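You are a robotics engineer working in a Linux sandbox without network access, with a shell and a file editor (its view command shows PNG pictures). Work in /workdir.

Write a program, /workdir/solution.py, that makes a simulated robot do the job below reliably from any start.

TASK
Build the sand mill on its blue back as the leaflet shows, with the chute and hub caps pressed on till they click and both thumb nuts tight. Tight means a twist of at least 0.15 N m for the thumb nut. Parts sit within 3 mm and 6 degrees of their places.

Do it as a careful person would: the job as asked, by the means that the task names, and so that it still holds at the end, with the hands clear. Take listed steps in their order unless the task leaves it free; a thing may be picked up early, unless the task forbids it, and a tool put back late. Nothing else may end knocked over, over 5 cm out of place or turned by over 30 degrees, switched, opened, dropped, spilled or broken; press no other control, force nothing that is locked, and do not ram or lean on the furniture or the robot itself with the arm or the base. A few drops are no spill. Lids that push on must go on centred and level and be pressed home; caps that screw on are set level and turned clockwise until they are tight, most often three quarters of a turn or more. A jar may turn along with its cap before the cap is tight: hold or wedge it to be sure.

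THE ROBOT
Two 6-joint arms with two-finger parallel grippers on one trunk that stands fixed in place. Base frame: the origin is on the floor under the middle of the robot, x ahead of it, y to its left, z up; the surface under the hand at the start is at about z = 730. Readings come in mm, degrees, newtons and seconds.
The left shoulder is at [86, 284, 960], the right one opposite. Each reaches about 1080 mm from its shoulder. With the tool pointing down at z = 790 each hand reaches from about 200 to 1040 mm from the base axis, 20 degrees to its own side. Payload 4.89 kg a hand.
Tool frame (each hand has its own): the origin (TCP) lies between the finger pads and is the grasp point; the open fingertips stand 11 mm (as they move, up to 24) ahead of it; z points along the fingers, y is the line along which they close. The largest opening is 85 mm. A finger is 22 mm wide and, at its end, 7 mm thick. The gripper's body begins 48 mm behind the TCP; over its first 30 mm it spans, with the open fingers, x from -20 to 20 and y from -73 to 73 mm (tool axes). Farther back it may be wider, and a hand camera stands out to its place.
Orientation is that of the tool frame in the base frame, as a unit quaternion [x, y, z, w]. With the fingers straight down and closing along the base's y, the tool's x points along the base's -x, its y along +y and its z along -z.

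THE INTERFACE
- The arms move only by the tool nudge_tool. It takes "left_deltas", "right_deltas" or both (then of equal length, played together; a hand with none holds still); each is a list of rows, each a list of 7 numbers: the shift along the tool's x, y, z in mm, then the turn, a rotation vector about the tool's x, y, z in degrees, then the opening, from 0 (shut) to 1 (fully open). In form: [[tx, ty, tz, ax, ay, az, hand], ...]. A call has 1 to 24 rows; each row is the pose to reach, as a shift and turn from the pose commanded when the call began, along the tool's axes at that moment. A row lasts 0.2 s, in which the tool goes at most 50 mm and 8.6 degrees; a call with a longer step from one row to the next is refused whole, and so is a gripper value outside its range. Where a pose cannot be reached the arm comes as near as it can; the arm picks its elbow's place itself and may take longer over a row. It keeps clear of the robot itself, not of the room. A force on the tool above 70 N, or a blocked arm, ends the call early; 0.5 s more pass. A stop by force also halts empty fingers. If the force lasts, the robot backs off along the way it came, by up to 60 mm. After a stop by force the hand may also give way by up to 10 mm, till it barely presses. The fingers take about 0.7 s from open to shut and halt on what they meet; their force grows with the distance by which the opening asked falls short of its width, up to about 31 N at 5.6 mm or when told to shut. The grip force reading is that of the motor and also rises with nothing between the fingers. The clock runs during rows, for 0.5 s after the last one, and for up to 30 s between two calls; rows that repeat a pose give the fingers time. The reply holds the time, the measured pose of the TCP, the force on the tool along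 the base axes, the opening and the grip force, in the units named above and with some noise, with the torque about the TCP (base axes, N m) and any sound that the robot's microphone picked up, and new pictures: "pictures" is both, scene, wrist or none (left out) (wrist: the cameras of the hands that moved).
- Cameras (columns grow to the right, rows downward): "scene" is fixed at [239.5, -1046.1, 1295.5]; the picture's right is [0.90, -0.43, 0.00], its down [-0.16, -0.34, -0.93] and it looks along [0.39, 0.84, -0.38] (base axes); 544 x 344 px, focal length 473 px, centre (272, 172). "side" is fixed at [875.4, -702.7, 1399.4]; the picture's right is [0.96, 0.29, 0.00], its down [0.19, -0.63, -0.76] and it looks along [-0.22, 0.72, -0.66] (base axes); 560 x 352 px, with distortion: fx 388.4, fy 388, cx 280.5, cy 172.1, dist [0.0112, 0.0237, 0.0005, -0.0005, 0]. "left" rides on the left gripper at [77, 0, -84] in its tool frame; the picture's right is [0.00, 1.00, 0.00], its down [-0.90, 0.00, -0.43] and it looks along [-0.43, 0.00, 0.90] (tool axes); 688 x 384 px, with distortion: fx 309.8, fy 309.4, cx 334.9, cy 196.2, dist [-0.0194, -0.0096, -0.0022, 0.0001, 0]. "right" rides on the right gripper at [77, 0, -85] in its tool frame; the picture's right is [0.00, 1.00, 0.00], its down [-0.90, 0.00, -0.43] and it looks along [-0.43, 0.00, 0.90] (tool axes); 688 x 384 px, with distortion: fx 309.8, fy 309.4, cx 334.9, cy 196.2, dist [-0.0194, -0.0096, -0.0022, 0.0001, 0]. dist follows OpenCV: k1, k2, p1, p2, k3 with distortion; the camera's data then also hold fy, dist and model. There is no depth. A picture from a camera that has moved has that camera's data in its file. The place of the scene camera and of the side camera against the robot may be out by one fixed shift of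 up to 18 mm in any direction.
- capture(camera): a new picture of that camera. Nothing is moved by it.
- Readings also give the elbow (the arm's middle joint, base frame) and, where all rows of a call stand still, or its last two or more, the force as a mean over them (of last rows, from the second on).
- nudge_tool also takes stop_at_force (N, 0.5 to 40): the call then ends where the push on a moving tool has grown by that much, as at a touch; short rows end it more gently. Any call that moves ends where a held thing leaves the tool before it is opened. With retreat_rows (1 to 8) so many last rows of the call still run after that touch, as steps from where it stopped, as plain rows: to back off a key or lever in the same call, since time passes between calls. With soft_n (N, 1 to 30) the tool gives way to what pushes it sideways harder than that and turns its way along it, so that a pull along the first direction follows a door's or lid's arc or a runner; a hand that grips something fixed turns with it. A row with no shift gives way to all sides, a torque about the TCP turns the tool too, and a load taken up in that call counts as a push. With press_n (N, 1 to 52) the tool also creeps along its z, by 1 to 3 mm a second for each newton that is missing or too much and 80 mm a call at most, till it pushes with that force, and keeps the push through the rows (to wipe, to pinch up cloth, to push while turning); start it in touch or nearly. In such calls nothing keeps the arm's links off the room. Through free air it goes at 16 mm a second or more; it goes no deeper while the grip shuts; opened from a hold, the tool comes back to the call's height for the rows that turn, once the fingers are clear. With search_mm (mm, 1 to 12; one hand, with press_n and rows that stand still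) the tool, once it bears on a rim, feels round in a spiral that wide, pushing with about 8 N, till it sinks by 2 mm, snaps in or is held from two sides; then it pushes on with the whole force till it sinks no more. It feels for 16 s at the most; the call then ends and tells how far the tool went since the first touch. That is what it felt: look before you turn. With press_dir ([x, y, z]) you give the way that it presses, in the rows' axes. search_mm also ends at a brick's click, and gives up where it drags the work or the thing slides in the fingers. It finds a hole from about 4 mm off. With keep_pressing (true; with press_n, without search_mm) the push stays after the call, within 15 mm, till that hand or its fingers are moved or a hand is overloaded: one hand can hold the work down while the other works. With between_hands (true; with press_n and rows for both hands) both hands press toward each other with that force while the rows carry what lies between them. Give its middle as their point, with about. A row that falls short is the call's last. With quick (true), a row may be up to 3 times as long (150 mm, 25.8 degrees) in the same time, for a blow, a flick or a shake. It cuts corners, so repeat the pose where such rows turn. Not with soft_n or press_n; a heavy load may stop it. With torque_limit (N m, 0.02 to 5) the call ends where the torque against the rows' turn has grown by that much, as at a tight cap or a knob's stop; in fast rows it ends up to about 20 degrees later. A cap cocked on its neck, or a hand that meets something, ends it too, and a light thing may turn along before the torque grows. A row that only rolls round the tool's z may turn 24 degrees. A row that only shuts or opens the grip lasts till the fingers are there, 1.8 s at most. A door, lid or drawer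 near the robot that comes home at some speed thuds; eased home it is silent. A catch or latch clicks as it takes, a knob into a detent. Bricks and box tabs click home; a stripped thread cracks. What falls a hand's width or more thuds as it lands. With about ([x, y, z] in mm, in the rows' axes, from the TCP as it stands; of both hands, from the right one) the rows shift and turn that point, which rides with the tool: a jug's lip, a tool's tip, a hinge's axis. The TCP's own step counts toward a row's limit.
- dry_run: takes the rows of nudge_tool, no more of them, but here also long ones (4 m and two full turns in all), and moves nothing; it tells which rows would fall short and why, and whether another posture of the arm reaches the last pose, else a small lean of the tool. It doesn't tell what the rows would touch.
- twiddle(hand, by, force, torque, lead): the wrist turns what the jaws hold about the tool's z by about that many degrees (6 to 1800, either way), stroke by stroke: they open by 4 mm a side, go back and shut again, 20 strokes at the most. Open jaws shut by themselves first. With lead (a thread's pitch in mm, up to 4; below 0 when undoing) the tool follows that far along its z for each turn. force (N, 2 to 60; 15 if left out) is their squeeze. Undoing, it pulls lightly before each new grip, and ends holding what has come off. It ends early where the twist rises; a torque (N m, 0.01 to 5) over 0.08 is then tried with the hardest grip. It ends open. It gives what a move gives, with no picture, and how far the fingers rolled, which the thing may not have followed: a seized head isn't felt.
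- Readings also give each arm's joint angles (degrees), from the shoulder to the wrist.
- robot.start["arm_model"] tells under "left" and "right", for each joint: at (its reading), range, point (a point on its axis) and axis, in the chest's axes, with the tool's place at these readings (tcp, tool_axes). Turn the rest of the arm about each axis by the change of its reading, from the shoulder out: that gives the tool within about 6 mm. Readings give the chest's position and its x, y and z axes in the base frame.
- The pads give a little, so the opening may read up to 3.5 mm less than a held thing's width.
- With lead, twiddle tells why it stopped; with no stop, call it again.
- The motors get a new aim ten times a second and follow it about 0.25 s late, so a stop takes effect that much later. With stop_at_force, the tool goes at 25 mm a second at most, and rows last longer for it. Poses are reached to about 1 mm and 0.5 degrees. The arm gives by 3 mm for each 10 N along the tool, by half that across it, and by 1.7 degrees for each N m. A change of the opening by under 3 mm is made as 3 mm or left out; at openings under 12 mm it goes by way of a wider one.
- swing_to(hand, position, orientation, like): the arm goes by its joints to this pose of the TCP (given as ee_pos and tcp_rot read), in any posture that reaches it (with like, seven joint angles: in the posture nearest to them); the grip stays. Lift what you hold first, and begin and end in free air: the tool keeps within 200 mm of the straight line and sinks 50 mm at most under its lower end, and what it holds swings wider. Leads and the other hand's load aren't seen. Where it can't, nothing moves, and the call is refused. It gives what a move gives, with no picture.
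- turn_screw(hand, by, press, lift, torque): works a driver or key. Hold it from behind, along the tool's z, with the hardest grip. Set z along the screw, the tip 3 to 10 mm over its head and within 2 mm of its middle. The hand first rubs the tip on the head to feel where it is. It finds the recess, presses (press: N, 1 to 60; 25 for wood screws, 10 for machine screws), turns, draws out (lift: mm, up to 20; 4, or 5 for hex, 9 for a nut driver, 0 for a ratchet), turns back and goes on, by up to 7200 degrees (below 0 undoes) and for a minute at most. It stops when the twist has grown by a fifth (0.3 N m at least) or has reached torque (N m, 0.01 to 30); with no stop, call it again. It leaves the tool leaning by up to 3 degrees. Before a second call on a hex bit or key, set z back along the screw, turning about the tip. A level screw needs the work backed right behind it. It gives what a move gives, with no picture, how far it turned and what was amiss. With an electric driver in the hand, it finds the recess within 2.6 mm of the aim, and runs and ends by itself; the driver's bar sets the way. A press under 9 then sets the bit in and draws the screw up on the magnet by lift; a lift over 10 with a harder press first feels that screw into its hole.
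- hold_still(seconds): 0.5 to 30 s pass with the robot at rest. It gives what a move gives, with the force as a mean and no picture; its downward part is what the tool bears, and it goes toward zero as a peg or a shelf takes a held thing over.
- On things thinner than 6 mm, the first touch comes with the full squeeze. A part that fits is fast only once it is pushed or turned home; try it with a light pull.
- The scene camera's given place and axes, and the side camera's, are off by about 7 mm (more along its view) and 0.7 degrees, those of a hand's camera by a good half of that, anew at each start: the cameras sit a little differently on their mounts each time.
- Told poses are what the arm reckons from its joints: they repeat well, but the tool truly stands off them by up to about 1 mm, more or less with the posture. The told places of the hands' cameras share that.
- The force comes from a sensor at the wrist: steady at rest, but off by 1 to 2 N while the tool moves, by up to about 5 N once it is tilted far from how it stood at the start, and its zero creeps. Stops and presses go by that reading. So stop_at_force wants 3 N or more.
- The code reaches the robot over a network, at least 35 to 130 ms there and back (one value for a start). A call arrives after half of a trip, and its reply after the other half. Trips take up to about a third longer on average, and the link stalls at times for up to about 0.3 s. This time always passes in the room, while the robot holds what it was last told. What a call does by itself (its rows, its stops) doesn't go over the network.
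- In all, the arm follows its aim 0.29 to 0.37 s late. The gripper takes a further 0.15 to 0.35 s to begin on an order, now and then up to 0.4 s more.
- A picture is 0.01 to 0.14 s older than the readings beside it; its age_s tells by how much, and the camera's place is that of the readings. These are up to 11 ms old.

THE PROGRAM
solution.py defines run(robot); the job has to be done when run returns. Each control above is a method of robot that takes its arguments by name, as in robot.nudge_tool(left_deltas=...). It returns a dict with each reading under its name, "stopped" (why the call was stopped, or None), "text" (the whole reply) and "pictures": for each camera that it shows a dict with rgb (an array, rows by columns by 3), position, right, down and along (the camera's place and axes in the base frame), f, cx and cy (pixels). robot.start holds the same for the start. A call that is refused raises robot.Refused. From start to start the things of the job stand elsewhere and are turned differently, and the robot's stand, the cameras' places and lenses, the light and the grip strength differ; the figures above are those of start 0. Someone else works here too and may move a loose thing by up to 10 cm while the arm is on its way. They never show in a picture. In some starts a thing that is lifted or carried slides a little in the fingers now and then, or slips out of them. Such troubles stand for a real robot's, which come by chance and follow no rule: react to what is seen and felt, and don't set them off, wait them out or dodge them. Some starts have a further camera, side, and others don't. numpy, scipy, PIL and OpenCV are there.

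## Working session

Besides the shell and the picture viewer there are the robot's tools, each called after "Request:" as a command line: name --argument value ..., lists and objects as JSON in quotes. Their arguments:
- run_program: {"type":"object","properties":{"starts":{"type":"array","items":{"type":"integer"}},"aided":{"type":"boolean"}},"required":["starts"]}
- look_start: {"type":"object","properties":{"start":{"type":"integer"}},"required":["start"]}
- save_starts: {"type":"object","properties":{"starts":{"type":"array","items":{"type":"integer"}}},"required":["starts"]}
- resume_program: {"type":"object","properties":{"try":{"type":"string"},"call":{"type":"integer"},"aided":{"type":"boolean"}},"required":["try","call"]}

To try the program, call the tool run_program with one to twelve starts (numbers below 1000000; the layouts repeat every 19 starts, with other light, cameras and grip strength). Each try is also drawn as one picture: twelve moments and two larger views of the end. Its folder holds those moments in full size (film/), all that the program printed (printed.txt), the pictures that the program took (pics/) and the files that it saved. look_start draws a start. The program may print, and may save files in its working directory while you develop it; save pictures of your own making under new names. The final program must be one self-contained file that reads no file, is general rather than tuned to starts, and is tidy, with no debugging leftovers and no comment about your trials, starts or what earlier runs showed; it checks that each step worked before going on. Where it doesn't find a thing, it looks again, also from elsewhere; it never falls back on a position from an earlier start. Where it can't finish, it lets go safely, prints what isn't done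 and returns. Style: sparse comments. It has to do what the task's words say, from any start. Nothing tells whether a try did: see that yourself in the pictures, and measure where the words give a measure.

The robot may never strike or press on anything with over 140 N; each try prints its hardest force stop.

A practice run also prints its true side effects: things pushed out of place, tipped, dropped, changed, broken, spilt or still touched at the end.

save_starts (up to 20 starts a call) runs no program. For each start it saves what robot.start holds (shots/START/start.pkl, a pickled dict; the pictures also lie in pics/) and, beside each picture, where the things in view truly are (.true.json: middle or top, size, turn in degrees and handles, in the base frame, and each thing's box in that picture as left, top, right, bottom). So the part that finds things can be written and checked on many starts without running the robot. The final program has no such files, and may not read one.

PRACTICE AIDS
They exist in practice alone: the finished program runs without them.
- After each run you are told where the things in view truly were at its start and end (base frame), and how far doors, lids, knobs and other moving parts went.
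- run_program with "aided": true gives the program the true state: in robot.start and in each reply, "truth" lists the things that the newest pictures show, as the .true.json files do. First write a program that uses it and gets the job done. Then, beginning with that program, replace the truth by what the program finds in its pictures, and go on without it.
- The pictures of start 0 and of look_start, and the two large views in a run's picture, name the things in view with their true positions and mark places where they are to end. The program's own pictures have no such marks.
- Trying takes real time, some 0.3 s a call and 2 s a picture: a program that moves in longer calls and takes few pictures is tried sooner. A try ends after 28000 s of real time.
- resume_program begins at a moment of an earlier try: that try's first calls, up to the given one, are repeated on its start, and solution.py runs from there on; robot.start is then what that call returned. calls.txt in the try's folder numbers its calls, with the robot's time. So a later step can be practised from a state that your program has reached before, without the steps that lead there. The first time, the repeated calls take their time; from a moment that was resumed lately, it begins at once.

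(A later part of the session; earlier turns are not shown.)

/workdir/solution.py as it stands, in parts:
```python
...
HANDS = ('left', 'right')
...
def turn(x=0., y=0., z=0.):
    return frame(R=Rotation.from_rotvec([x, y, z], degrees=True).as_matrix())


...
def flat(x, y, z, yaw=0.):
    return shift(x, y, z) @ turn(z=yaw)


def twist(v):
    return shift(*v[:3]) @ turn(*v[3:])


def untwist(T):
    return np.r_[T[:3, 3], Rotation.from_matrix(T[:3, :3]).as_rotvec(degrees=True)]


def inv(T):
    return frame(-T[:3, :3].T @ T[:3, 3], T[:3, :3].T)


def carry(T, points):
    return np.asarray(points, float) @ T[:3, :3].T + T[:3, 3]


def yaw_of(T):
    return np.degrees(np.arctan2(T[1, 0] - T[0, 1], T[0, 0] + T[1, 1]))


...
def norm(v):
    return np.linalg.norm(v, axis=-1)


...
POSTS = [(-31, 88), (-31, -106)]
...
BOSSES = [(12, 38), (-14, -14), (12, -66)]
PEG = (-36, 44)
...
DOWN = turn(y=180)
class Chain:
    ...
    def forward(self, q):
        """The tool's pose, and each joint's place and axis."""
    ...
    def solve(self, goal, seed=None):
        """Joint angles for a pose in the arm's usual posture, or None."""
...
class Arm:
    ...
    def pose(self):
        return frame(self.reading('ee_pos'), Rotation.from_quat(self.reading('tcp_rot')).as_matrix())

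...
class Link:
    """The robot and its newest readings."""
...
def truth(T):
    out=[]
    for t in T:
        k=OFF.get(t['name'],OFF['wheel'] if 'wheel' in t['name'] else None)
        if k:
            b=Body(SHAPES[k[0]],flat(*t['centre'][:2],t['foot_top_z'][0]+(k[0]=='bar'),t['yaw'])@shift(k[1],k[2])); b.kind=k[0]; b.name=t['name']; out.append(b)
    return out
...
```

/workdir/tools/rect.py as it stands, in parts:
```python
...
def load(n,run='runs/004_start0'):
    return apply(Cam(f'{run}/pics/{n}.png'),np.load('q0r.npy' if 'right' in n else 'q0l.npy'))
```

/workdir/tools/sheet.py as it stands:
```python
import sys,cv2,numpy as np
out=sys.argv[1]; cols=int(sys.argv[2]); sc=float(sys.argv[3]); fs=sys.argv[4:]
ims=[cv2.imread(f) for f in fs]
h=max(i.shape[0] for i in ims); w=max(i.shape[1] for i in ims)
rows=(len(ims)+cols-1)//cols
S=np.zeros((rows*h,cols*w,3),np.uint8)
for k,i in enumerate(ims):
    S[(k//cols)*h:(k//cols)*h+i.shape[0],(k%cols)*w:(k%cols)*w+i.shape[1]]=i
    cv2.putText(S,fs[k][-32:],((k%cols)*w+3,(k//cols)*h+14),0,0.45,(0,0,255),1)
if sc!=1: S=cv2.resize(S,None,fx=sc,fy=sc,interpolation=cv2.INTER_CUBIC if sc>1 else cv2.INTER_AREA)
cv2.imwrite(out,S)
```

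View /workdir/runs/007_start1/film.png

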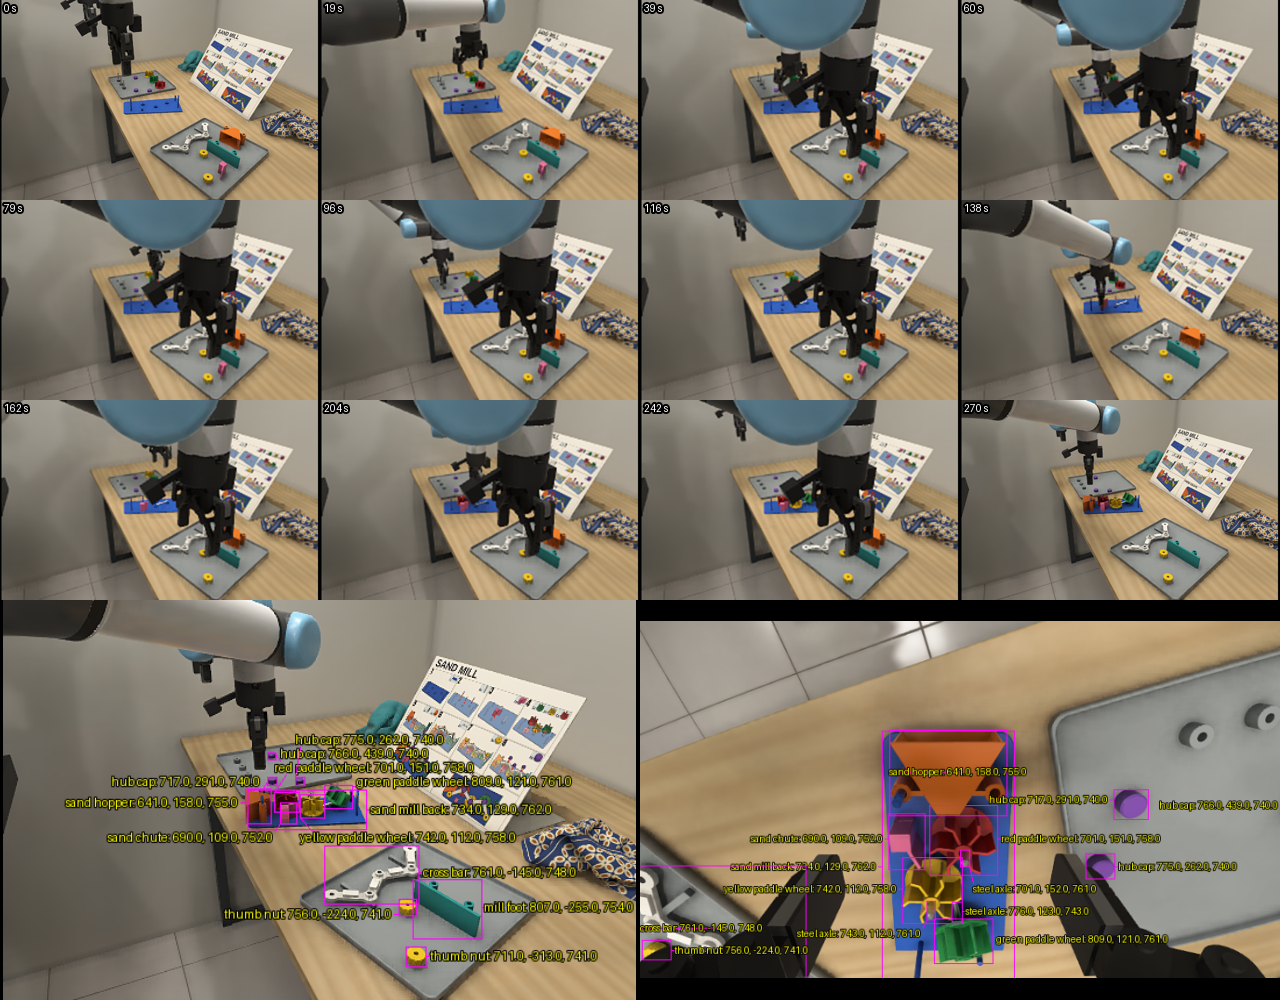

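```bash
cd /workdir && cat > tools/track.py <<'E'
import sys,pickle; sys.path.insert(0,'/workdir')
from solution import *
np.set_printoptions(suppress=True,linewidth=200,precision=2)
log=pickle.load(open(sys.argv[1]+'/log.pkl','rb'))
class R: start=log[0][2]
link=Link(R); arms={h:Arm(link,h) for h in HANDS}
cmd={h:arms[h].pose for h in HANDS}
lastq={h:arms[h].joints for h in HANDS}
for i,(n,k,o) in enumerate(log[1:],1):
    if n!='nudge_tool': continue
    link.reply=o
    for h in HANDS:
        if h+'_deltas' in k:
            a=arms[h]; row=k[h+'_deltas'][-1]
            cmd[h]=cmd[h]@twist(np.array(row[:6]))
            if o['stopped'] or 'press_n' in k: cmd[h]=a.pose; print(i,h,'stop'); continue
            e=a.pose[:3,3]-cmd[h][:3,3]; r=untwist(a.pose@inv(cmd[h]))[3:]
            qc=a.chain.solve(cmd[h],a.joints); 
            T,P,A=a.chain.forward(a.joints)
            J=np.r_[np.radians(np.cross(A,T[:3,3]-P)).T,A.T]
            dq=np.linalg.solve(J,np.r_[e,r])
            print(i,h[0],len(k[h+'_deltas']),'err',e,r,'dq',dq,'move',(a.joints-lastq[h]).round(1)); lastq[h]=a.joints
E
python3 tools/track.py runs/007_start1 | head -75
```

```text
1 l 2 err [-0.1  0.3  0. ] [-0.11  0.   -0.  ] dq [-0.09 -0.04  0.05  0.   -0.11 -0.09] move [ 0.   0.   0.  -0.1  0.   0. ]
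2 l 5 err [-0.4   0.2  -0.25] [-0.23  0.   -0.11] dq [-0.13 -0.05  0.08 -0.01 -0.22 -0.25] move [-13.7   7.    0.2   7.3   0.  -13.7]
3 r 9 err [-1.1  0.2  0.1] [-0.  0.  0.] dq [ 0.05 -0.12  0.21  0.09 -0.    0.05] move [ 14.2  38.3 -45.8  -7.5   0.   14.2]
4 r 4 err [0.29 0.35 0.1 ] [-0.  0. -0.] dq [ 0.01  0.08 -0.16 -0.09  0.    0.01] move [-1.   5.3 -2.9  2.5  0.  -1. ]
5 r 13 err [-0.07  0.59  0.26] [-0.1  -0.24  0.02] dq [ 0.1  -0.03  0.07  0.19  0.21  0.07] move [ -1.4   6.7  -3.5   3.2   0.1 -81.4]
6 r 15 err [-0.07 -0.24  0.01] [0.24 0.07 0.08] dq [-0.09 -0.09  0.18  0.19 -0.27 -0.1 ] move [ 4.4 -8.8 25.3 33.  10.7 82.9]
7 r 15 err [0.16 0.45 0.35] [-0.16 -0.05 -0.1 ] dq [ 0.07  0.12 -0.31 -0.22  0.16  0.17] move [ -3.8  10.4 -28.6 -34.8 -10.4  77.9]
8 r 3 err [-0.51  0.47  0.15] [-0.16 -0.05 -0.01] dq [ 0.09  0.04 -0.11 -0.11  0.16  0.1 ] move [ 0.  -2.8 -6.3 -9.1  0.   0. ]
9 r 22 err [0.19 0.23 0.03] [-0.05 -0.16 -0.24] dq [ 0.03 -0.05  0.1   0.22  0.01  0.28] move [ -43.1  -51.5   71.4   20.    -0.5 -123.1]
10 l 9 err [-0.39  0.1  -0.07] [-0.23  0.12 -0.23] dq [-0.09 -0.05  0.07 -0.03 -0.25 -0.32] move [ 26.3  20.4 -20.    0.4   0.1  26.3]
11 l 4 err [-0.    0.51  0.45] [-0.23  0.23  0.12] dq [-0.14 -0.01 -0.1  -0.28 -0.28 -0.02] move [-0.6  5.6 -1.8  3.8  0.  -0.1]
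12 l 12 err [-0.12 -0.14  0.19] [0.08 0.04 0.14] dq [ 0.04  0.01 -0.06 -0.11  0.07  0.17] move [ 0.   8.3 -3.9  4.4  0.3 79.7]
13 l 15 err [0.14 0.69 0.72] [-0.17 -0.13  0.21] dq [-0.09 -0.1   0.13  0.19 -0.08  0.16] move [  1.8  -6.   21.9  35.4   4.6 -79.2]
14 l 15 err [0.26 0.04 0.54] [-0.09 -0.04  0.03] dq [-0.04 -0.04  0.01  0.02 -0.08 -0.01] move [ -2.6   5.6 -21.3 -35.3  -4.9 -81.9]
15 l 3 err [0.01 0.24 0.74] [-0.09 -0.04  0.03] dq [-0.05 -0.09  0.05  0.02 -0.08 -0.02] move [ 0.  -4.1 -2.7 -6.8  0.   0. ]
16 l 13 err [-0.72  0.08  0.2 ] [-0.21 -0.27  0.14] dq [-0.13 -0.19  0.34  0.36 -0.27  0.01] move [-27.2 -12.4  24.3  12.1  -0.1  53.1]
17 l 4 err [-0.84  0.12 -0.5 ] [0.02 0.07 0.26] dq [-0.02 -0.02  0.11  0.02  0.04  0.24] move [0.2 2.  0.4 1.9 0.4 0.2]
18 l 7 err [-0.33  0.25  0.  ] [ 0.02  0.07 -0.2 ] dq [-0.01 -0.01 -0.   -0.08  0.04 -0.22] move [-0.1  4.6  1.8  6.8 -0.3 -0.6]
19 l 3 err [-0.43  0.25  0.1 ] [-0.09  0.07 -0.2 ] dq [-0.06 -0.04  0.01 -0.12 -0.07 -0.26] move [0. 0. 0. 0. 0. 0.]
20 l 4 err [-0.2   0.38 -0.5 ] [ 0.02  0.07 -0.2 ] dq [-0.02  0.05 -0.01 -0.02  0.04 -0.23] move [ 0.  -1.9 -0.6 -2.5  0.   0. ]
21 l 3 err [-0.31 -0.15  0.2 ] [ 0.02  0.07 -0.2 ] dq [ 0.02 -0.03 -0.02 -0.11  0.04 -0.18] move [ 0.  -6.5 -3.3 -9.9  0.   0. ]
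22 l 9 err [-0.15 -0.18  0.36] [0.14 0.02 0.2 ] dq [ 0.07  0.   -0.08 -0.13  0.14  0.26] move [ 26.2   9.6 -15.4  -5.8   0.   24.9]
23 l 5 err [-0.19 -0.02  0.23] [ 0.27 -0.03  0.14] dq [ 0.1  -0.01 -0.04 -0.07  0.27  0.24] move [ 0.1  5.9  3.8  9.8  0.1 -0.4]
24 left stop
25 l 3 err [0. 0. 0.] [0. 0. 0.] dq [-0. -0. -0. -0.  0.  0.] move [0.  1.  0.2 1.2 0.  0. ]
26 l 5 err [-0.   0.3  0.1] [ 0.  0. -0.] dq [-0.02 -0.02  0.02 -0.    0.   -0.02] move [ 0.  -3.7 -1.4 -5.1  0.   0. ]
27 l 3 err [ 0.3 -0.   0. ] [-0.   -0.11 -0.  ] dq [ 0.   -0.01  0.05  0.15  0.02  0.  ] move [ 0.  -2.3 -1.5 -3.7  0.   0. ]
28 l 2 err [0.08 0.1  0.2 ] [-0.12 -0.11 -0.  ] dq [-0.04 -0.07  0.12  0.19 -0.09 -0.04] move [ 0.  -0.7 -0.6 -1.3  0.   0. ]
29 l 9 err [-0.08 -0.24 -0.24] [-0.12  0.23 -0.11] dq [-0.01  0.08 -0.17 -0.33 -0.08 -0.12] move [-21.6  -7.8  16.1   7.9   0.  -19.6]
30 l 4 err [ 0.09  0.34 -0.84] [-0.35  0.   -0.23] dq [-0.17  0.07  0.03  0.03 -0.34 -0.4 ] move [-0.1  1.7  1.2  3.3 -0.3  0. ]
31 l 7 err [-0.35  0.17 -0.54] [-0.12 -0.11 -0.  ] dq [-0.08 -0.01  0.17  0.25 -0.13 -0.08] move [0.2 4.7 1.8 6.5 0.4 0.5]
32 l 3 err [-0.35  0.17 -0.54] [-0.12 -0.11 -0.  ] dq [-0.08 -0.01  0.17  0.25 -0.13 -0.08] move [-0.1  0.   0.   0.   0.   0. ]
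33 l 4 err [ 0.01  0.51 -0.54] [-0.12 -0.11 -0.  ] dq [-0.1   0.01  0.12  0.22 -0.13 -0.1 ] move [ 0.1 -2.  -0.7 -2.6  0.   0. ]
34 l 3 err [-0.34  0.36 -0.74] [-0.12 -0.11 -0.  ] dq [-0.09 -0.03  0.2   0.27 -0.13 -0.09] move [ 0.  -6.4 -3.3 -9.8  0.   0. ]
35 l 9 err [-0.16  0.53  0.06] [ 0.01  0.18 -0.15] dq [-0.05  0.03 -0.11 -0.26 -0.03 -0.2 ] move [ 23.9  16.4 -27.4 -11.3   0.   22.1]
36 l 5 err [-0.15  0.51 -0.24] [-0.09  0.02 -0.18] dq [-0.07 -0.03  0.1   0.07 -0.1  -0.25] move [0.  5.2 4.1 9.7 0.  0.1]
37 left stop
38 l 3 err [0. 0. 0.] [0. 0. 0.] dq [-0. -0. -0. -0.  0.  0.] move [0.  0.8 0.3 1.1 0.  0.5]
39 l 5 err [-0.2  0.2 -0.4] [ 0. -0. -0.] dq [-0.01 -0.01  0.08  0.07 -0.   -0.01] move [ 0.  -3.2 -1.6 -4.8  0.   0. ]
40 l 3 err [ 0.3 -0.   0.2] [ 0. -0. -0.] dq [-0.01  0.02 -0.07 -0.05 -0.   -0.01] move [ 0.  -2.1 -1.7 -3.8  0.   0. ]
41 l 2 err [ 0.  -0.1  0.1] [ 0. -0. -0.] dq [ 0.01 -0.   -0.02 -0.02  0.    0.01] move [ 0.  -0.5 -0.5 -1.1  0.   0. ]
42 l 9 err [ 0.3  0.3 -0.1] [ 0.    0.   -0.11] dq [-0.03  0.04 -0.04 -0.    0.   -0.14] move [-19.4 -14.1  27.2  12.9  -0.1 -18.5]
43 l 4 err [0.22 0.5  0.2 ] [ 0.11  0.23 -0.23] dq [ 0.01  0.08 -0.24 -0.38  0.13 -0.22] move [0.1 1.5 1.  2.5 0.  0.1]
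44 l 7 err [-0.06  0.41 -0.1 ] [-0.    0.    0.23] dq [-0.04 -0.    0.02  0.02  0.    0.19] move [ 0.   4.7  2.1  7.1 -0.3  0.5]
45 l 3 err [-0.06  0.31 -0.1 ] [-0.    0.    0.23] dq [-0.03  0.    0.02  0.02  0.    0.2 ] move [0. 0. 0. 0. 0. 0.]
46 l 4 err [ 0.14  0.31 -0.3 ] [-0.    0.    0.23] dq [-0.03  0.04 -0.01  0.03 -0.    0.2 ] move [ 0.  -1.9 -0.6 -2.6  0.   0. ]
47 l 3 err [ 0.34 -0.09  0.3 ] [-0.    0.    0.23] dq [ 0.01  0.02 -0.08 -0.06  0.    0.24] move [ 0.  -6.5 -3.5 -9.9  0.   0. ]
48 l 8 err [-0.63 -0.5  -0.4 ] [ 0.13  0.18 -0.09] dq [ 0.07  0.08 -0.13 -0.26  0.09 -0.01] move [ 17.6  22.6 -38.4 -16.    0.2  15.7]
49 l 5 err [-0.02  0.37 -0.65] [0.02 0.01 0.06] dq [-0.02  0.03  0.04  0.05  0.02  0.04] move [-0.2  4.9  3.8  9.1 -0.1  0.4]
50 left stop
51 l 3 err [0. 0. 0.] [0. 0. 0.] dq [-0. -0. -0. -0.  0.  0.] move [0.  0.2 0.1 0.2 0.  0. ]
52 l 4 err [-0.1  0.3  0.2] [0. 0. 0.] dq [-0.02 -0.04  0.05  0.   -0.   -0.02] move [ 0.  -2.9 -1.8 -4.6  0.   0. ]
53 l 3 err [ 0.8 -0.2 -0.1] [0. 0. 0.] dq [ 0.    0.12 -0.22 -0.09  0.    0.  ] move [ 0.  -1.3 -1.5 -2.7  0.   0. ]
54 l 2 err [ 0.2 -0.2 -0.3] [-0. -0. -0.] dq [ 0.01  0.05 -0.05  0.    0.    0.01] move [ 0.  -1.4 -1.9 -3.4  0.   0. ]
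55 l 10 err [ 0.9 -0.   1.2] [-0.23  0.   -0.11] dq [-0.08  0.04 -0.26 -0.26 -0.22 -0.2 ] move [-24.6 -37.9  45.1   6.6  -0.1 -23.8]
56 r 2 err [0.19 0.53 0.03] [-0.05 -0.16 -0.24] dq [ 0.07 -0.05  0.1   0.22  0.01  0.31] move [0. 0. 0. 0. 0. 0.]
57 r 21 err [ 1.1  -0.58  0.37] [-0.28 -0.22 -0.03] dq [ 0.05  0.03 -0.05  0.22  0.27  0.08] move [  9.9  25.6 -20.    5.5   0.3 152.1]
58 r 5 err [ 1.14 -0.2   0.73] [-0.19  0.05 -0.22] dq [ 0.05  0.12 -0.35 -0.27  0.19  0.27] move [ 1.1  3.8 -4.2 -0.6  0.  21.7]
59 r 4 err [ 0.97 -0.49  0.42] [-0.16 -0.18 -0.31] dq [ 0.02  0.02 -0.05  0.15  0.16  0.32] move [-0.1  2.4  1.8  4.6 -0.3 -0.1]
60 r 7 err [ 0.78 -0.7   0.12] [-0.12 -0.41 -0.4 ] dq [-0.02 -0.05  0.21  0.57  0.11  0.38] move [0.  4.  1.5 5.4 0.  0. ]
61 r 3 err [ 0.78 -0.7   0.12] [-0.12 -0.41 -0.4 ] dq [-0.02 -0.05  0.21  0.57  0.11  0.38] move [0. 0. 0. 0. 0. 0.]
62 r 4 err [ 0.63 -0.56 -0.17] [-0.12 -0.41 -0.4 ] dq [-0.   -0.05  0.25  0.62  0.12  0.39] move [ 0.  -1.7 -0.5 -2.   0.   0. ]
63 r 4 err [ 0.99 -0.17  0.43] [-0.12 -0.41 -0.4 ] dq [ 0.03 -0.06  0.16  0.5   0.12  0.43] move [  0.1  -6.4  -4.  -10.5   0.    0.1]
64 r 20 err [ 2.41 -0.21 -0.43] [ 0.21 -0.15 -0.14] dq [-0.13  0.14 -0.13  0.24 -0.11  0.01] move [  32.1   12.6  -22.7  -10.5   -0.5 -114.2]
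65 r 5 err [ 2.73  0.13 -0.58] [-0.17 -0.01  0.11] dq [-0.05  0.39 -0.71 -0.39  0.15 -0.16] move [0.2 5.8 3.8 9.3 0.6 0.2]
66 r 3 err [ 2.53  0.22 -0.82] [-0.18 -0.22 -0.56] dq [ 0.    0.33 -0.49 -0.07  0.27  0.56] move [ 0.  -0.2  0.4  0.7 -0.3 -0.5]
67 right stop
68 right stop
69 right stop
70 right stop
71 r 3 err [0.2 0.1 0.2] [ 0.11 -0.02  0.  ] dq [-0.03 -0.02  0.04  0.09 -0.09 -0.03] move [ 0.1  1.1  0.4  1.9  0.2 -0.6]
72 r 5 err [ -1.01  -0.69 -18.6 ] [-0.02  0.7   0.  ] dq [-0.11  1.29  0.28  0.96 -0.34 -0.11] move [-0.1 -1.6 -1.2 -3.5 -0.2 -0.1]
73 r 4 err [ -0.18  -0.86 -18.51] [0.21 0.67 0.  ] dq [-0.2   1.01  0.83  1.37 -0.52 -0.2 ] move [ 0.  -4.2 -2.4 -5.8  0.1  0. ]
74 r 2 err [  0.27  -1.17 -18.41] [0.21 0.67 0.  ] dq [-0.24  0.89  1.02  1.45 -0.52 -0.24] move [ 0.  -1.4 -2.  -3.4  0.   0. ]
75 r 15 err [ -0.57  -0.67 -17.84] [-0.14  0.44 -0.11] dq [0.02 1.13 1.41 2.14 0.23 0.13] move [-43.1 -40.3  49.3   8.8   0.4 -58.5]
```

```bash
cd /workdir && python3 - <<'E'
import pickle,numpy as np
np.set_printoptions(suppress=True,linewidth=200,precision=2)
l=pickle.load(open('runs/007_start1/log.pkl','rb'))
for i in range(66,75):
    n,k,o=l[i]
    print(i,n,{a:(np.array(b)[[0,-1]].round(2).tolist(),len(b)) if 'deltas' in a else b for a,b in k.items()})
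    print('   ',[x for x in o['text'].split('\n') if not x.startswith(('left','chest','right_elb','right_joint'))])
E
```

```text
66 nudge_tool {'right_deltas': ([[0.57, 0.88, -0.34, -0.54, 0.17, -1.01, 0.0], [0.57, 0.88, -0.34, -0.54, 0.17, -1.01, 0.0]], 3), 'pictures': 'wrist'}
    ['time: 138.9', 'right_ee_pos: [675.5, 107.8, 790.5]', 'right_tcp_rot: [0.141, 0.99, 0.002, -0.002]', 'right_contact_force: [-0.2, 0.3, -0.1]', 'right_mean force: [-0.12, 0.02, -0.17]', 'right_torque: [-0.04, -0.03, 0.0]', 'right_gripper_width: 16.1', 'right_grip_force: 39.1', "right joints allow a turn about the tool's z of: [120.0, -220.0]"]
67 nudge_tool {'right_deltas': ([[-0.07, -0.01, 3.74, 0.01, 0.05, -0.11, 0.0], [-0.37, -0.07, 18.72, 0.04, 0.26, -0.56, 0.0]], 6), 'stop_at_force': 5}
    ['time: 140.7', 'right_ee_pos: [676.1, 107.7, 776.7]', 'right_tcp_rot: [0.135, 0.991, 0.001, -0.003]', 'right_contact_force: [0.1, -0.2, 0.8]', 'right_torque: [0.04, -0.01, 0.0]', 'right_gripper_width: 16.1', 'right_grip_force: 39.1', "right joints allow a turn about the tool's z of: [120.0, -220.0]", "stopped in row 6 (right hand): the force on the tool changed by as much as was asked; the commanded pose now lies on the row's line, as far along as the tool got"]
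68 nudge_tool {'right_deltas': ([[0.0, 0.0, 0.0, 0.0, 0.0, 0.0, 0.0], [0.0, 0.0, 0.0, 0.0, 0.0, 0.0, 0.0]], 8), 'press_n': 10}
    ['time: 143.0', 'right_ee_pos: [676.4, 108.2, 776.5]', 'right_tcp_rot: [0.135, 0.991, 0.002, -0.002]', 'right_contact_force: [-1.7, -1.2, 9.7]', 'right_mean force: [-1.98, -1.4, 9.23]', 'right_torque: [-0.02, 0.02, -0.01]', 'right_gripper_width: 16.1', 'right_grip_force: 38.6', "right joints allow a turn about the tool's z of: [120.0, -220.0]"]
69 nudge_tool {'right_deltas': ([[0.0, 0.0, 0.0, 0.0, 0.0, 0.0, 0.0], [0.0, 0.0, 0.0, 0.0, 0.0, 0.0, 0.0]], 8), 'press_n': 20}
    ['time: 145.2', 'right_ee_pos: [676.2, 108.0, 775.7]', 'right_tcp_rot: [0.135, 0.991, 0.002, -0.002]', 'right_contact_force: [-3.0, -1.3, 18.3]', 'right_mean force: [-3.37, -1.21, 17.97]', 'right_torque: [-0.06, 0.08, 0.0]', 'right_gripper_width: 16.1', 'right_grip_force: 38.0', "right joints allow a turn about the tool's z of: [120.0, -220.0]", 'heard: snap']
70 nudge_tool {'right_deltas': ([[0.0, 0.0, 0.0, 0.0, 0.0, 0.0, 0.0], [0.0, 0.0, 0.0, 0.0, 0.0, 0.0, 0.0]], 8), 'press_n': 35}
    ['time: 147.5', 'right_ee_pos: [676.8, 108.6, 775.3]', 'right_tcp_rot: [0.135, 0.991, 0.002, 0.002]', 'right_contact_force: [-5.1, -4.7, 32.8]', 'right_mean force: [-6.71, -4.31, 32.52]', 'right_torque: [-0.14, 0.13, 0.0]', 'right_gripper_width: 16.1', 'right_grip_force: 38.9', "right joints allow a turn about the tool's z of: [120.0, -220.0]"]
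71 nudge_tool {'right_deltas': ([[0.0, 0.0, 0.0, 0.0, 0.0, 0.0, 0.38], [0.0, 0.0, 0.0, 0.0, 0.0, 0.0, 0.38]], 3)}
    ['time: 150.2', 'right_ee_pos: [677.0, 108.7, 775.5]', 'right_tcp_rot: [0.135, 0.991, 0.003, 0.002]', 'right_contact_force: [0.0, -0.2, 0.0]', 'right_mean force: [0.1, -0.13, 0.13]', 'right_torque: [0.03, -0.01, 0.0]', 'right_gripper_width: 31.7', 'right_grip_force: 0.1', "right joints allow a turn about the tool's z of: [120.0, -220.0]"]
72 nudge_tool {'right_deltas': ([[-0.04, 0.07, -11.25, 0.0, 0.0, -0.0, 0.38], [-0.14, 0.29, -45.0, 0.0, -0.0, -0.0, 0.38]], 5)}
    ['time: 151.9', 'right_ee_pos: [675.8, 108.0, 801.7]', 'right_tcp_rot: [0.135, 0.991, 0.001, -0.004]', 'right_contact_force: [0.1, 0.2, -0.1]', 'right_torque: [-0.01, -0.01, -0.02]', 'right_gripper_width: 31.7', 'right_grip_force: 0.1', "right joints allow a turn about the tool's z of: [120.0, -220.0]"]
73 nudge_tool {'right_deltas': ([[-0.2, 0.53, -34.15, -0.16, -0.33, -0.0, 1.0], [-0.41, 1.06, -68.3, -0.32, -0.65, -0.0, 1.0]], 4), 'pictures': 'wrist'}
    ['time: 153.4', 'right_ee_pos: [677.0, 108.5, 870.1]', 'right_tcp_rot: [0.135, 0.991, 0.005, 0.002]', 'right_contact_force: [0.0, 0.0, 0.0]', 'right_mean force: [-0.15, -0.26, 0.35]', 'right_torque: [-0.01, -0.01, -0.01]', 'right_gripper_width: 85.1', 'right_grip_force: 0.0', "right joints allow a turn about the tool's z of: [120.0, -220.0]"]
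74 nudge_tool {'right_deltas': ([[-0.08, 0.31, -29.9, 0.0, 0.0, 0.0, 1.0], [-0.08, 0.31, -29.9, 0.0, 0.0, 0.0, 1.0]], 2)}
    ['time: 154.5', 'right_ee_pos: [677.1, 108.3, 900.1]', 'right_tcp_rot: [0.135, 0.991, 0.005, 0.002]', 'right_contact_force: [0.4, -0.1, -0.1]', 'right_torque: [0.02, 0.04, -0.01]', 'right_gripper_width: 85.1', 'right_grip_force: 0.0', "right joints allow a turn about the tool's z of: [120.0, -220.0]"]
```

```bash
cd /workdir && cut -c1-200 runs/005_start0/printed.txt | head -90; tail -45 runs/005_start0/solution.py
```

```text
stopped stopped in row 6 (left hand): the arm was blocked; the commanded pose is now the measured one
0.8 68.4 0.0
0.6 51.2 0.1
0.4 34.4 0.0
0.2 17.2 0.2
0.07 6.4 0.0
0 0.0 24.8
1 85.2 0.1
time: 44.0
left_ee_pos: [561.5, 504.5, 1015.1]
left_tcp_rot: [0.003, 1.0, -0.004, 0.004]
left_contact_force: [0.0, 0.2, -0.5]
left_mean force: [-0.03, 0.16, -0.25]
left_torque: [-0.03, -0.01, 0.0]
left_gripper_width: 85.2
left_grip_force: 0.1
left_joint angles: [-25.2, 2.5, 0.0, 106.5, 109.2, 89.4, -25.5]
left_elbow: [80.0, 421.1, 1385.0]
right_ee_pos: [760.3, 82.4, 860.0]
right_tcp_rot: [-0.003, 1.0, -0.002, 0.0]
right_contact_force: [0.7, -1.1, -0.9]
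right_mean force: [0.6, -1.13, -0.53]
right_torque: [0.15, 0.09, 0.0]
right_gripper_width: 85.2
right_grip_force: 0.1
right_joint angles: [26.8, 59.7, 0.0, 41.0, 100.5, 90.2, 26.5]
right_elbow: [383.9, -249.0, 1174.9]
right joints allow a turn about the tool's z of: [140.0, -200.0]
chest position: [-0.0, -0.0, 960.1]
chest axes: [[1.0, 0.0, 0.0], [0.0, 1.0, 0.0], [0.0, 0.0, 1.0]]
stops so far: 1
0.3 [760.3, 82.4, 860.0] [-0.003, 1.0, -0.002, 0.0]
0.3 [759.4, 82.8, 859.8] [-0.003, 1.0, -0.002, 0.0]
0.3 [759.5, 82.8, 859.7] [-0.003, 1.0, -0.002, 0.0]
-0.3 [759.5, 82.8, 859.7] [-0.003, 1.0, -0.002, 0.0]
-0.3 [759.5, 82.8, 859.7] [-0.003, 1.0, -0.002, 0.0]
-0.3 [760.4, 82.4, 859.7] [-0.003, 1.0, -0.002, 0.0]
1 [759.5, 82.9, 860.2] [-0.003, 1.0, -0.002, 0.0]
-1 [760.4, 82.4, 860.1] [-0.003, 1.0, -0.002, 0.0]
5 [755.0, 82.7, 860.0] [-0.003, 1.0, -0.002, 0.0]
-5 [760.5, 82.4, 859.8] [-0.003, 1.0, -0.002, 0.0]
0.3 [760.4, 82.5, 859.9] [-0.003, 1.0, -0.002, 0.0]
0.3 [760.4, 82.5, 859.9] [-0.003, 1.0, -0.002, 0.0]
0.3 [759.9, 83.8, 860.2] [-0.003, 1.0, -0.002, 0.0]
-0.3 [759.9, 83.7, 860.2] [-0.003, 1.0, -0.002, 0.0]
-0.3 [760.6, 82.6, 859.9] [-0.003, 1.0, -0.002, 0.0]
-0.3 [760.6, 82.7, 860.0] [-0.003, 1.0, -0.002, 0.0]
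1 [760.0, 83.9, 859.9] [-0.003, 1.0, -0.002, 0.0]
-1 [760.4, 82.5, 860.1] [-0.003, 1.0, -0.002, 0.0]
5 [760.3, 87.6, 860.3] [-0.003, 1.0, -0.002, 0.0]
-5 [760.5, 82.3, 859.9] [-0.003, 1.0, -0.002, 0.0]
10 [760.7, 82.6, 850.5] [-0.003, 1.0, -0.002, 0.0]
10 [760.3, 82.7, 839.4] [-0.003, 1.0, -0.002, 0.0]
10 [760.6, 82.6, 830.2] [-0.003, 1.0, -0.002, 0.0]
10 [760.7, 82.6, 819.9] [-0.003, 1.0, -0.002, 0.0]
-10 [760.4, 82.1, 829.7] [-0.003, 1.0, -0.002, 0.0]
-10 [760.1, 82.4, 840.7] [-0.003, 1.0, -0.002, 0.0]
-10 [760.3, 82.5, 850.1] [-0.003, 1.0, -0.002, 0.0]
-10 [760.0, 82.1, 859.6] [-0.003, 1.0, -0.002, 0.0]
taken
{'position': array([683.3,  82.3, 945.6]), 'right': array([-0.0058,  1.    , -0.0041]), 'down': array([0.9029, 0.007 , 0.4298]), 'along': array([ 0.4298, -0.0012, -0.9029]), 'f': 309.8, 'cx': 334.9, '
taken
{'position': array([683.4,  82.3, 945.5]), 'right': array([-0.0058,  1.    , -0.0041]), 'down': array([0.9029, 0.007 , 0.4297]), 'along': array([ 0.4298, -0.0012, -0.903 ]), 'f': 309.8, 'cx': 334.9, '
taken
{'position': array([683.3,  82.3, 945.6]), 'right': array([-0.0058,  1.    , -0.0041]), 'down': array([0.9029, 0.007 , 0.4299]), 'along': array([ 0.4299, -0.0012, -0.9029]), 'f': 309.8, 'cx': 334.9, '
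{'stopped': None, 'text': 'right hand would fall short: row 2 (row 2: joint 3 at its end (1 is at the shoulder); short by 186.0 mm and 0.0 degrees; no clear posture reaches the last pose from here)', 
class Logged:
    def __init__(s,r):
        s._r=r; s.start=r.start; s.Refused=r.Refused; s.log=[('start',{},r.start)]
    def __getattr__(s,n):
        f=getattr(s._r,n)
        def g(*a,**k):
            o=f(*a,**k); s.log.append((n,k,o)); return o
        return g
    def save(s):
        _pk.dump(s.log,open('log.pkl','wb'))
def run(robot):
    robot=Logged(robot)
    try: main(robot)
    finally: robot.save()
def main(robot):
    b=B(robot)
    def views(h,t,L):
        for d,yaw,pitch in L:
            p,R=b.view(h,t,d,yaw,pitch)
            r=b.go(h,p,R,hold=2,pictures='wrist')
    b.go('left',[500,600,1000])
    h='right'
    b.go(h,[650,-100,950])
    L=[(260,0,25),(180,0,25),(190,60,25),(190,-60,25),(190,-100,25),(190,100,25),(200,0,50),(200,60,5)]
    views(h,[760,83,734],L)
    b.go(h,[760,83,860],DOWN)
    for g in (.8,.6,.4,.2,.07,0,1):
        r=b.go(h,[760,83,860],DOWN,grip=g,hold=6,pictures='wrist'); print(g,r['right_gripper_width'],r['right_grip_force'])
    print(r['text'])
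    for d in (.3,.3,.3,-.3,-.3,-.3,1,-1,5,-5):
        r=b.nudge(h,[[d,0,0,0,0,0,1]]); print(d,r['right_ee_pos'],r['right_tcp_rot'])
    for d in (.3,.3,.3,-.3,-.3,-.3,1,-1,5,-5):
        r=b.nudge(h,[[0,d,0,0,0,0,1]]); print(d,r['right_ee_pos'],r['right_tcp_rot'])
    for d in (10,10,10,10,-10,-10,-10,-10):
        r=b.nudge(h,[[0,0,d,0,0,0,1]]); print(d,r['right_ee_pos'],r['right_tcp_rot'])
    for i in range(3):
        r=robot.capture(camera='right'); print(r['text']); print({k:v for k,v in r['pictures']['right'].items() if k!='rgb'})
    print(robot.dry_run(right_deltas=[[-50,0,0,0,0,0,1],[-250,0,0,0,0,0,1]]))
    b.go(h,[500,-600,1000],DOWN)
    h='left'
    b.go(h,[650,200,950])
    views(h,[760,83,734],L)
    b.go(h,[760,83,860],DOWN)
    for g in (.6,.2,0,1):
        r=b.go(h,[760,83,860],DOWN,grip=g,hold=6,pictures='wrist')
```

```bash
cd /workdir/runs/007_start1 && python3 ../../tools/sheet.py ../../v/s.png 2 0.7 f08_hover.jpg f12_hover.jpg f15_hover.jpg f17_after.jpg f20_hover.jpg f28_hover.jpg
```

```text
(no output)
```

View /workdir/v/s.png

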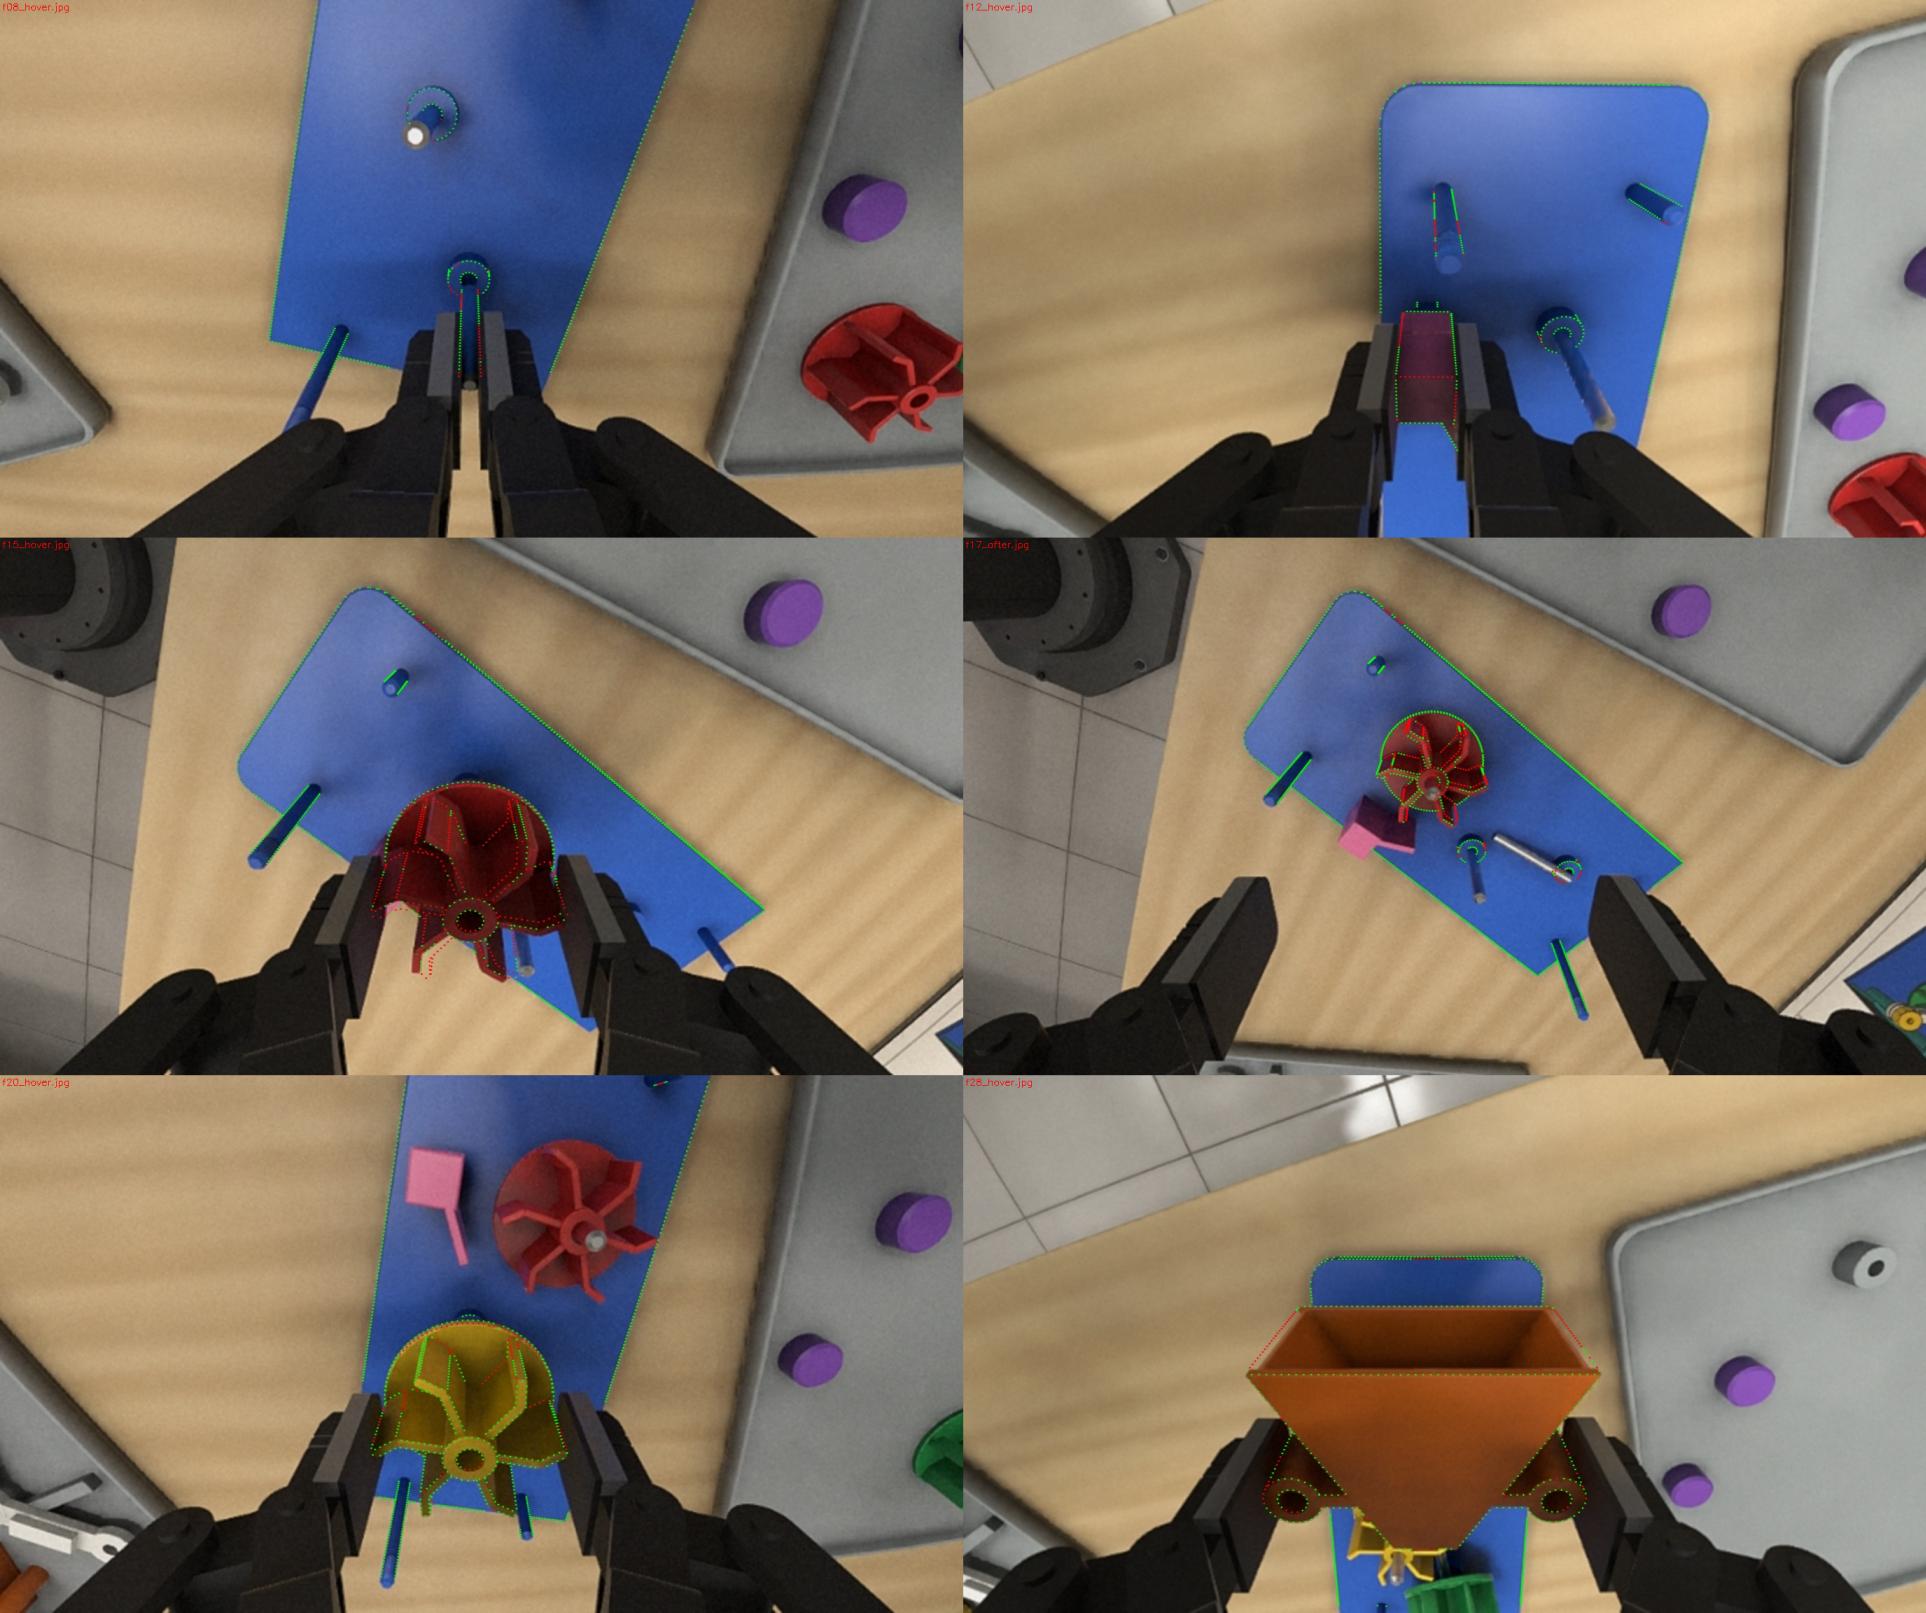

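```bash
cd /workdir && cat > tools/reach.py <<'E'
import sys,pickle,json,glob; sys.path.insert(0,'/workdir')
from solution import *
np.set_printoptions(suppress=True,linewidth=220,precision=0)
def things(s):
    out=[]
    for f in glob.glob(f'shots/{s}/pics/*.true.json'):
        for t in json.load(open(f))['things']:
            if not any(t['name']==u['name'] and t['centre']==u['centre'] for u in out): out.append(t)
    return out
if __name__=='__main__':
  for s in range(19):
    class R: start=pickle.load(open(f'shots/{s}/start.pkl','rb'))
    link=Link(R); A=[Arm(link,h) for h in HANDS]
    S=truth(things(s)); back=[b for b in S if b.kind=='back'][0]
    d=lambda p:tuple(int(norm(np.array(p[:2])-a.chain.base[:2])) for a in A)
    print(s,len(S),'back',back.pose[:2,3],round(yaw_of(back.pose)),'posts',[d(carry(back.pose,[*p,0])) for p in POSTS],'hop',d(carry(back.pose,[0,88,0])),'foot',d(carry(back.pose,[0,-117,0])),'boss',[d(carry(back.pose,[*p,0]))[0] for p in BOSSES],'peg',d(carry(back.pose,[*PEG,0])))
    print('     ',[(b.name.split()[0] if b.kind=='wheel' else b.kind,d(b.pose[:3,3])) for b in S if b.kind!='back' and (min(d(b.pose[:3,3]))>880 or s==3)])
  a=A[0]
  for z in (760,790,820,860,900,950):
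    for tilt in (0,10,20,30):
        r=700
        while True:
            q=a.chain.solve(flat(a.chain.base[0]+r,a.chain.base[1],z)@turn(y=-tilt)@DOWN)
            if q is None or q[2]<20: break
            r+=3
        print(z,tilt,r,end=' | ')
    print()
E
python3 tools/reach.py
```

```text
0 16 back [760.  83.] -91 posts [(846, 951), (667, 800)] hop (857, 934) foot (672, 771) boss [816, 758, 722] peg (803, 918)
      [('hopper', (1134, 926))]
1 16 back [732. 129.] 73 posts [(649, 795), (841, 907)] hop (644, 822) foot (848, 938) boss [693, 747, 796] peg (693, 813)
      []
2 16 back [741.  20.] 40 posts [(696, 773), (881, 800)] hop (707, 804) foot (900, 833) boss [758, 798, 855] peg (736, 770)
      []
3 16 back [592. 550.] 148 posts [(513, 1016), (647, 1210)] hop (488, 1018) foot (636, 1223) boss [512, 567, 589] peg (544, 1060)
      [('bar', (720, 1039)), ('axle', (335, 1121)), ('red', (531, 1201)), ('axle', (333, 1093)), ('yellow', (520, 1289)), ('axle', (339, 1068)), ('green', (516, 1237)), ('hopper', (844, 1122)), ('foot', (817, 1058)), ('cap', (447, 1182)), ('cap', (489, 1154)), ('cap', (367, 1032)), ('chute', (821, 1007)), ('nut', (558, 956)), ('nut', (794, 954))]
4 15 back [823.  50.] 69 posts [(763, 819), (956, 941)] hop (760, 845) foot (964, 971) boss [809, 863, 912] peg (808, 841)
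      [('red', (924, 1251))]
5 16 back [787.  55.] 120 posts [(796, 779), (900, 973)] hop (768, 780) foot (883, 985) boss [782, 832, 841] peg (821, 823)
      []
6 16 back [769.  95.] 109 posts [(742, 783), (879, 970)] hop (718, 792) foot (868, 988) boss [744, 799, 821] peg (774, 824)
      [('red', (944, 1302))]
7 16 back [907. 136.] 101 posts [(834, 920), (1001, 1101)] hop (817, 932) foot (996, 1122) boss [854, 912, 945] peg (874, 959)
      [('red', (997, 1325)), ('hopper', (1125, 912))]
8 16 back [900. 147.] 111 posts [(838, 920), (985, 1111)] hop (816, 927) foot (976, 1127) boss [846, 902, 928] peg (873, 962)
      [('red', (915, 1173)), ('yellow', (888, 1270)), ('hopper', (1084, 903))]
9 16 back [749.  53.] 66 posts [(695, 765), (888, 871)] hop (692, 793) foot (897, 902) boss [741, 795, 845] peg (740, 782)
      []
10 16 back [825. -21.] -16 posts [(834, 905), (885, 769)] hop (865, 925) foot (917, 786) boss [886, 872, 912] peg (837, 869)
      []
11 16 back [744. -26.] -133 posts [(908, 848), (718, 795)] hop (903, 819) foot (701, 763) boss [851, 805, 749] peg (866, 837)
      [('hopper', (1163, 882))]
12 16 back [919.  71.] 69 posts [(840, 911), (1034, 1037)] hop (839, 936) foot (1044, 1067) boss [888, 941, 992] peg (884, 933)
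      [('red', (892, 1133)), ('hopper', (1104, 887))]
13 16 back [950. -38.] -7 posts [(944, 990), (1014, 891)] hop (973, 1015) foot (1047, 915) boss [999, 992, 1036] peg (952, 961)
      [('red', (925, 1090)), ('yellow', (904, 1141))]
14 16 back [806. -37.] 109 posts [(847, 747), (968, 940)] hop (821, 751) foot (953, 954) boss [841, 894, 909] peg (876, 790)
      [('red', (890, 1050))]
15 16 back [819. -17.] -139 posts [(968, 913), (788, 872)] hop (959, 883) foot (765, 840) boss [907, 867, 809] peg (929, 905)
      [('red', (928, 1133))]
16 16 back [833.  56.] -111 posts [(940, 987), (746, 874)] hop (942, 963) foot (737, 842) boss [893, 839, 789] peg (896, 963)
      [('red', (980, 1333))]
17 16 back [862.  86.] 84 posts [(795, 860), (979, 1016)] hop (785, 880) foot (981, 1042) boss [829, 886, 929] peg (838, 891)
      [('red', (886, 1165)), ('yellow', (915, 1297)), ('hopper', (1093, 921))]
18 16 back [799.  45.] -58 posts [(852, 961), (750, 768)] hop (877, 961) foot (774, 756) boss [858, 809, 807] peg (822, 918)
      [('red', (898, 1103))]
760 0 916 | 760 10 955 | 760 20 994 | 760 30 1024 | 
790 0 913 | 790 10 955 | 790 20 994 | 790 30 1024 | 
820 0 910 | 820 10 952 | 820 20 991 | 820 30 1024 | 
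860 0 904 | 860 10 949 | 860 20 988 | 860 30 1021 | 
900 0 895 | 900 10 940 | 900 20 982 | 900 30 1018 | 
950 0 883 | 950 10 928 | 950 20 973 | 950 30 1009 | 
```

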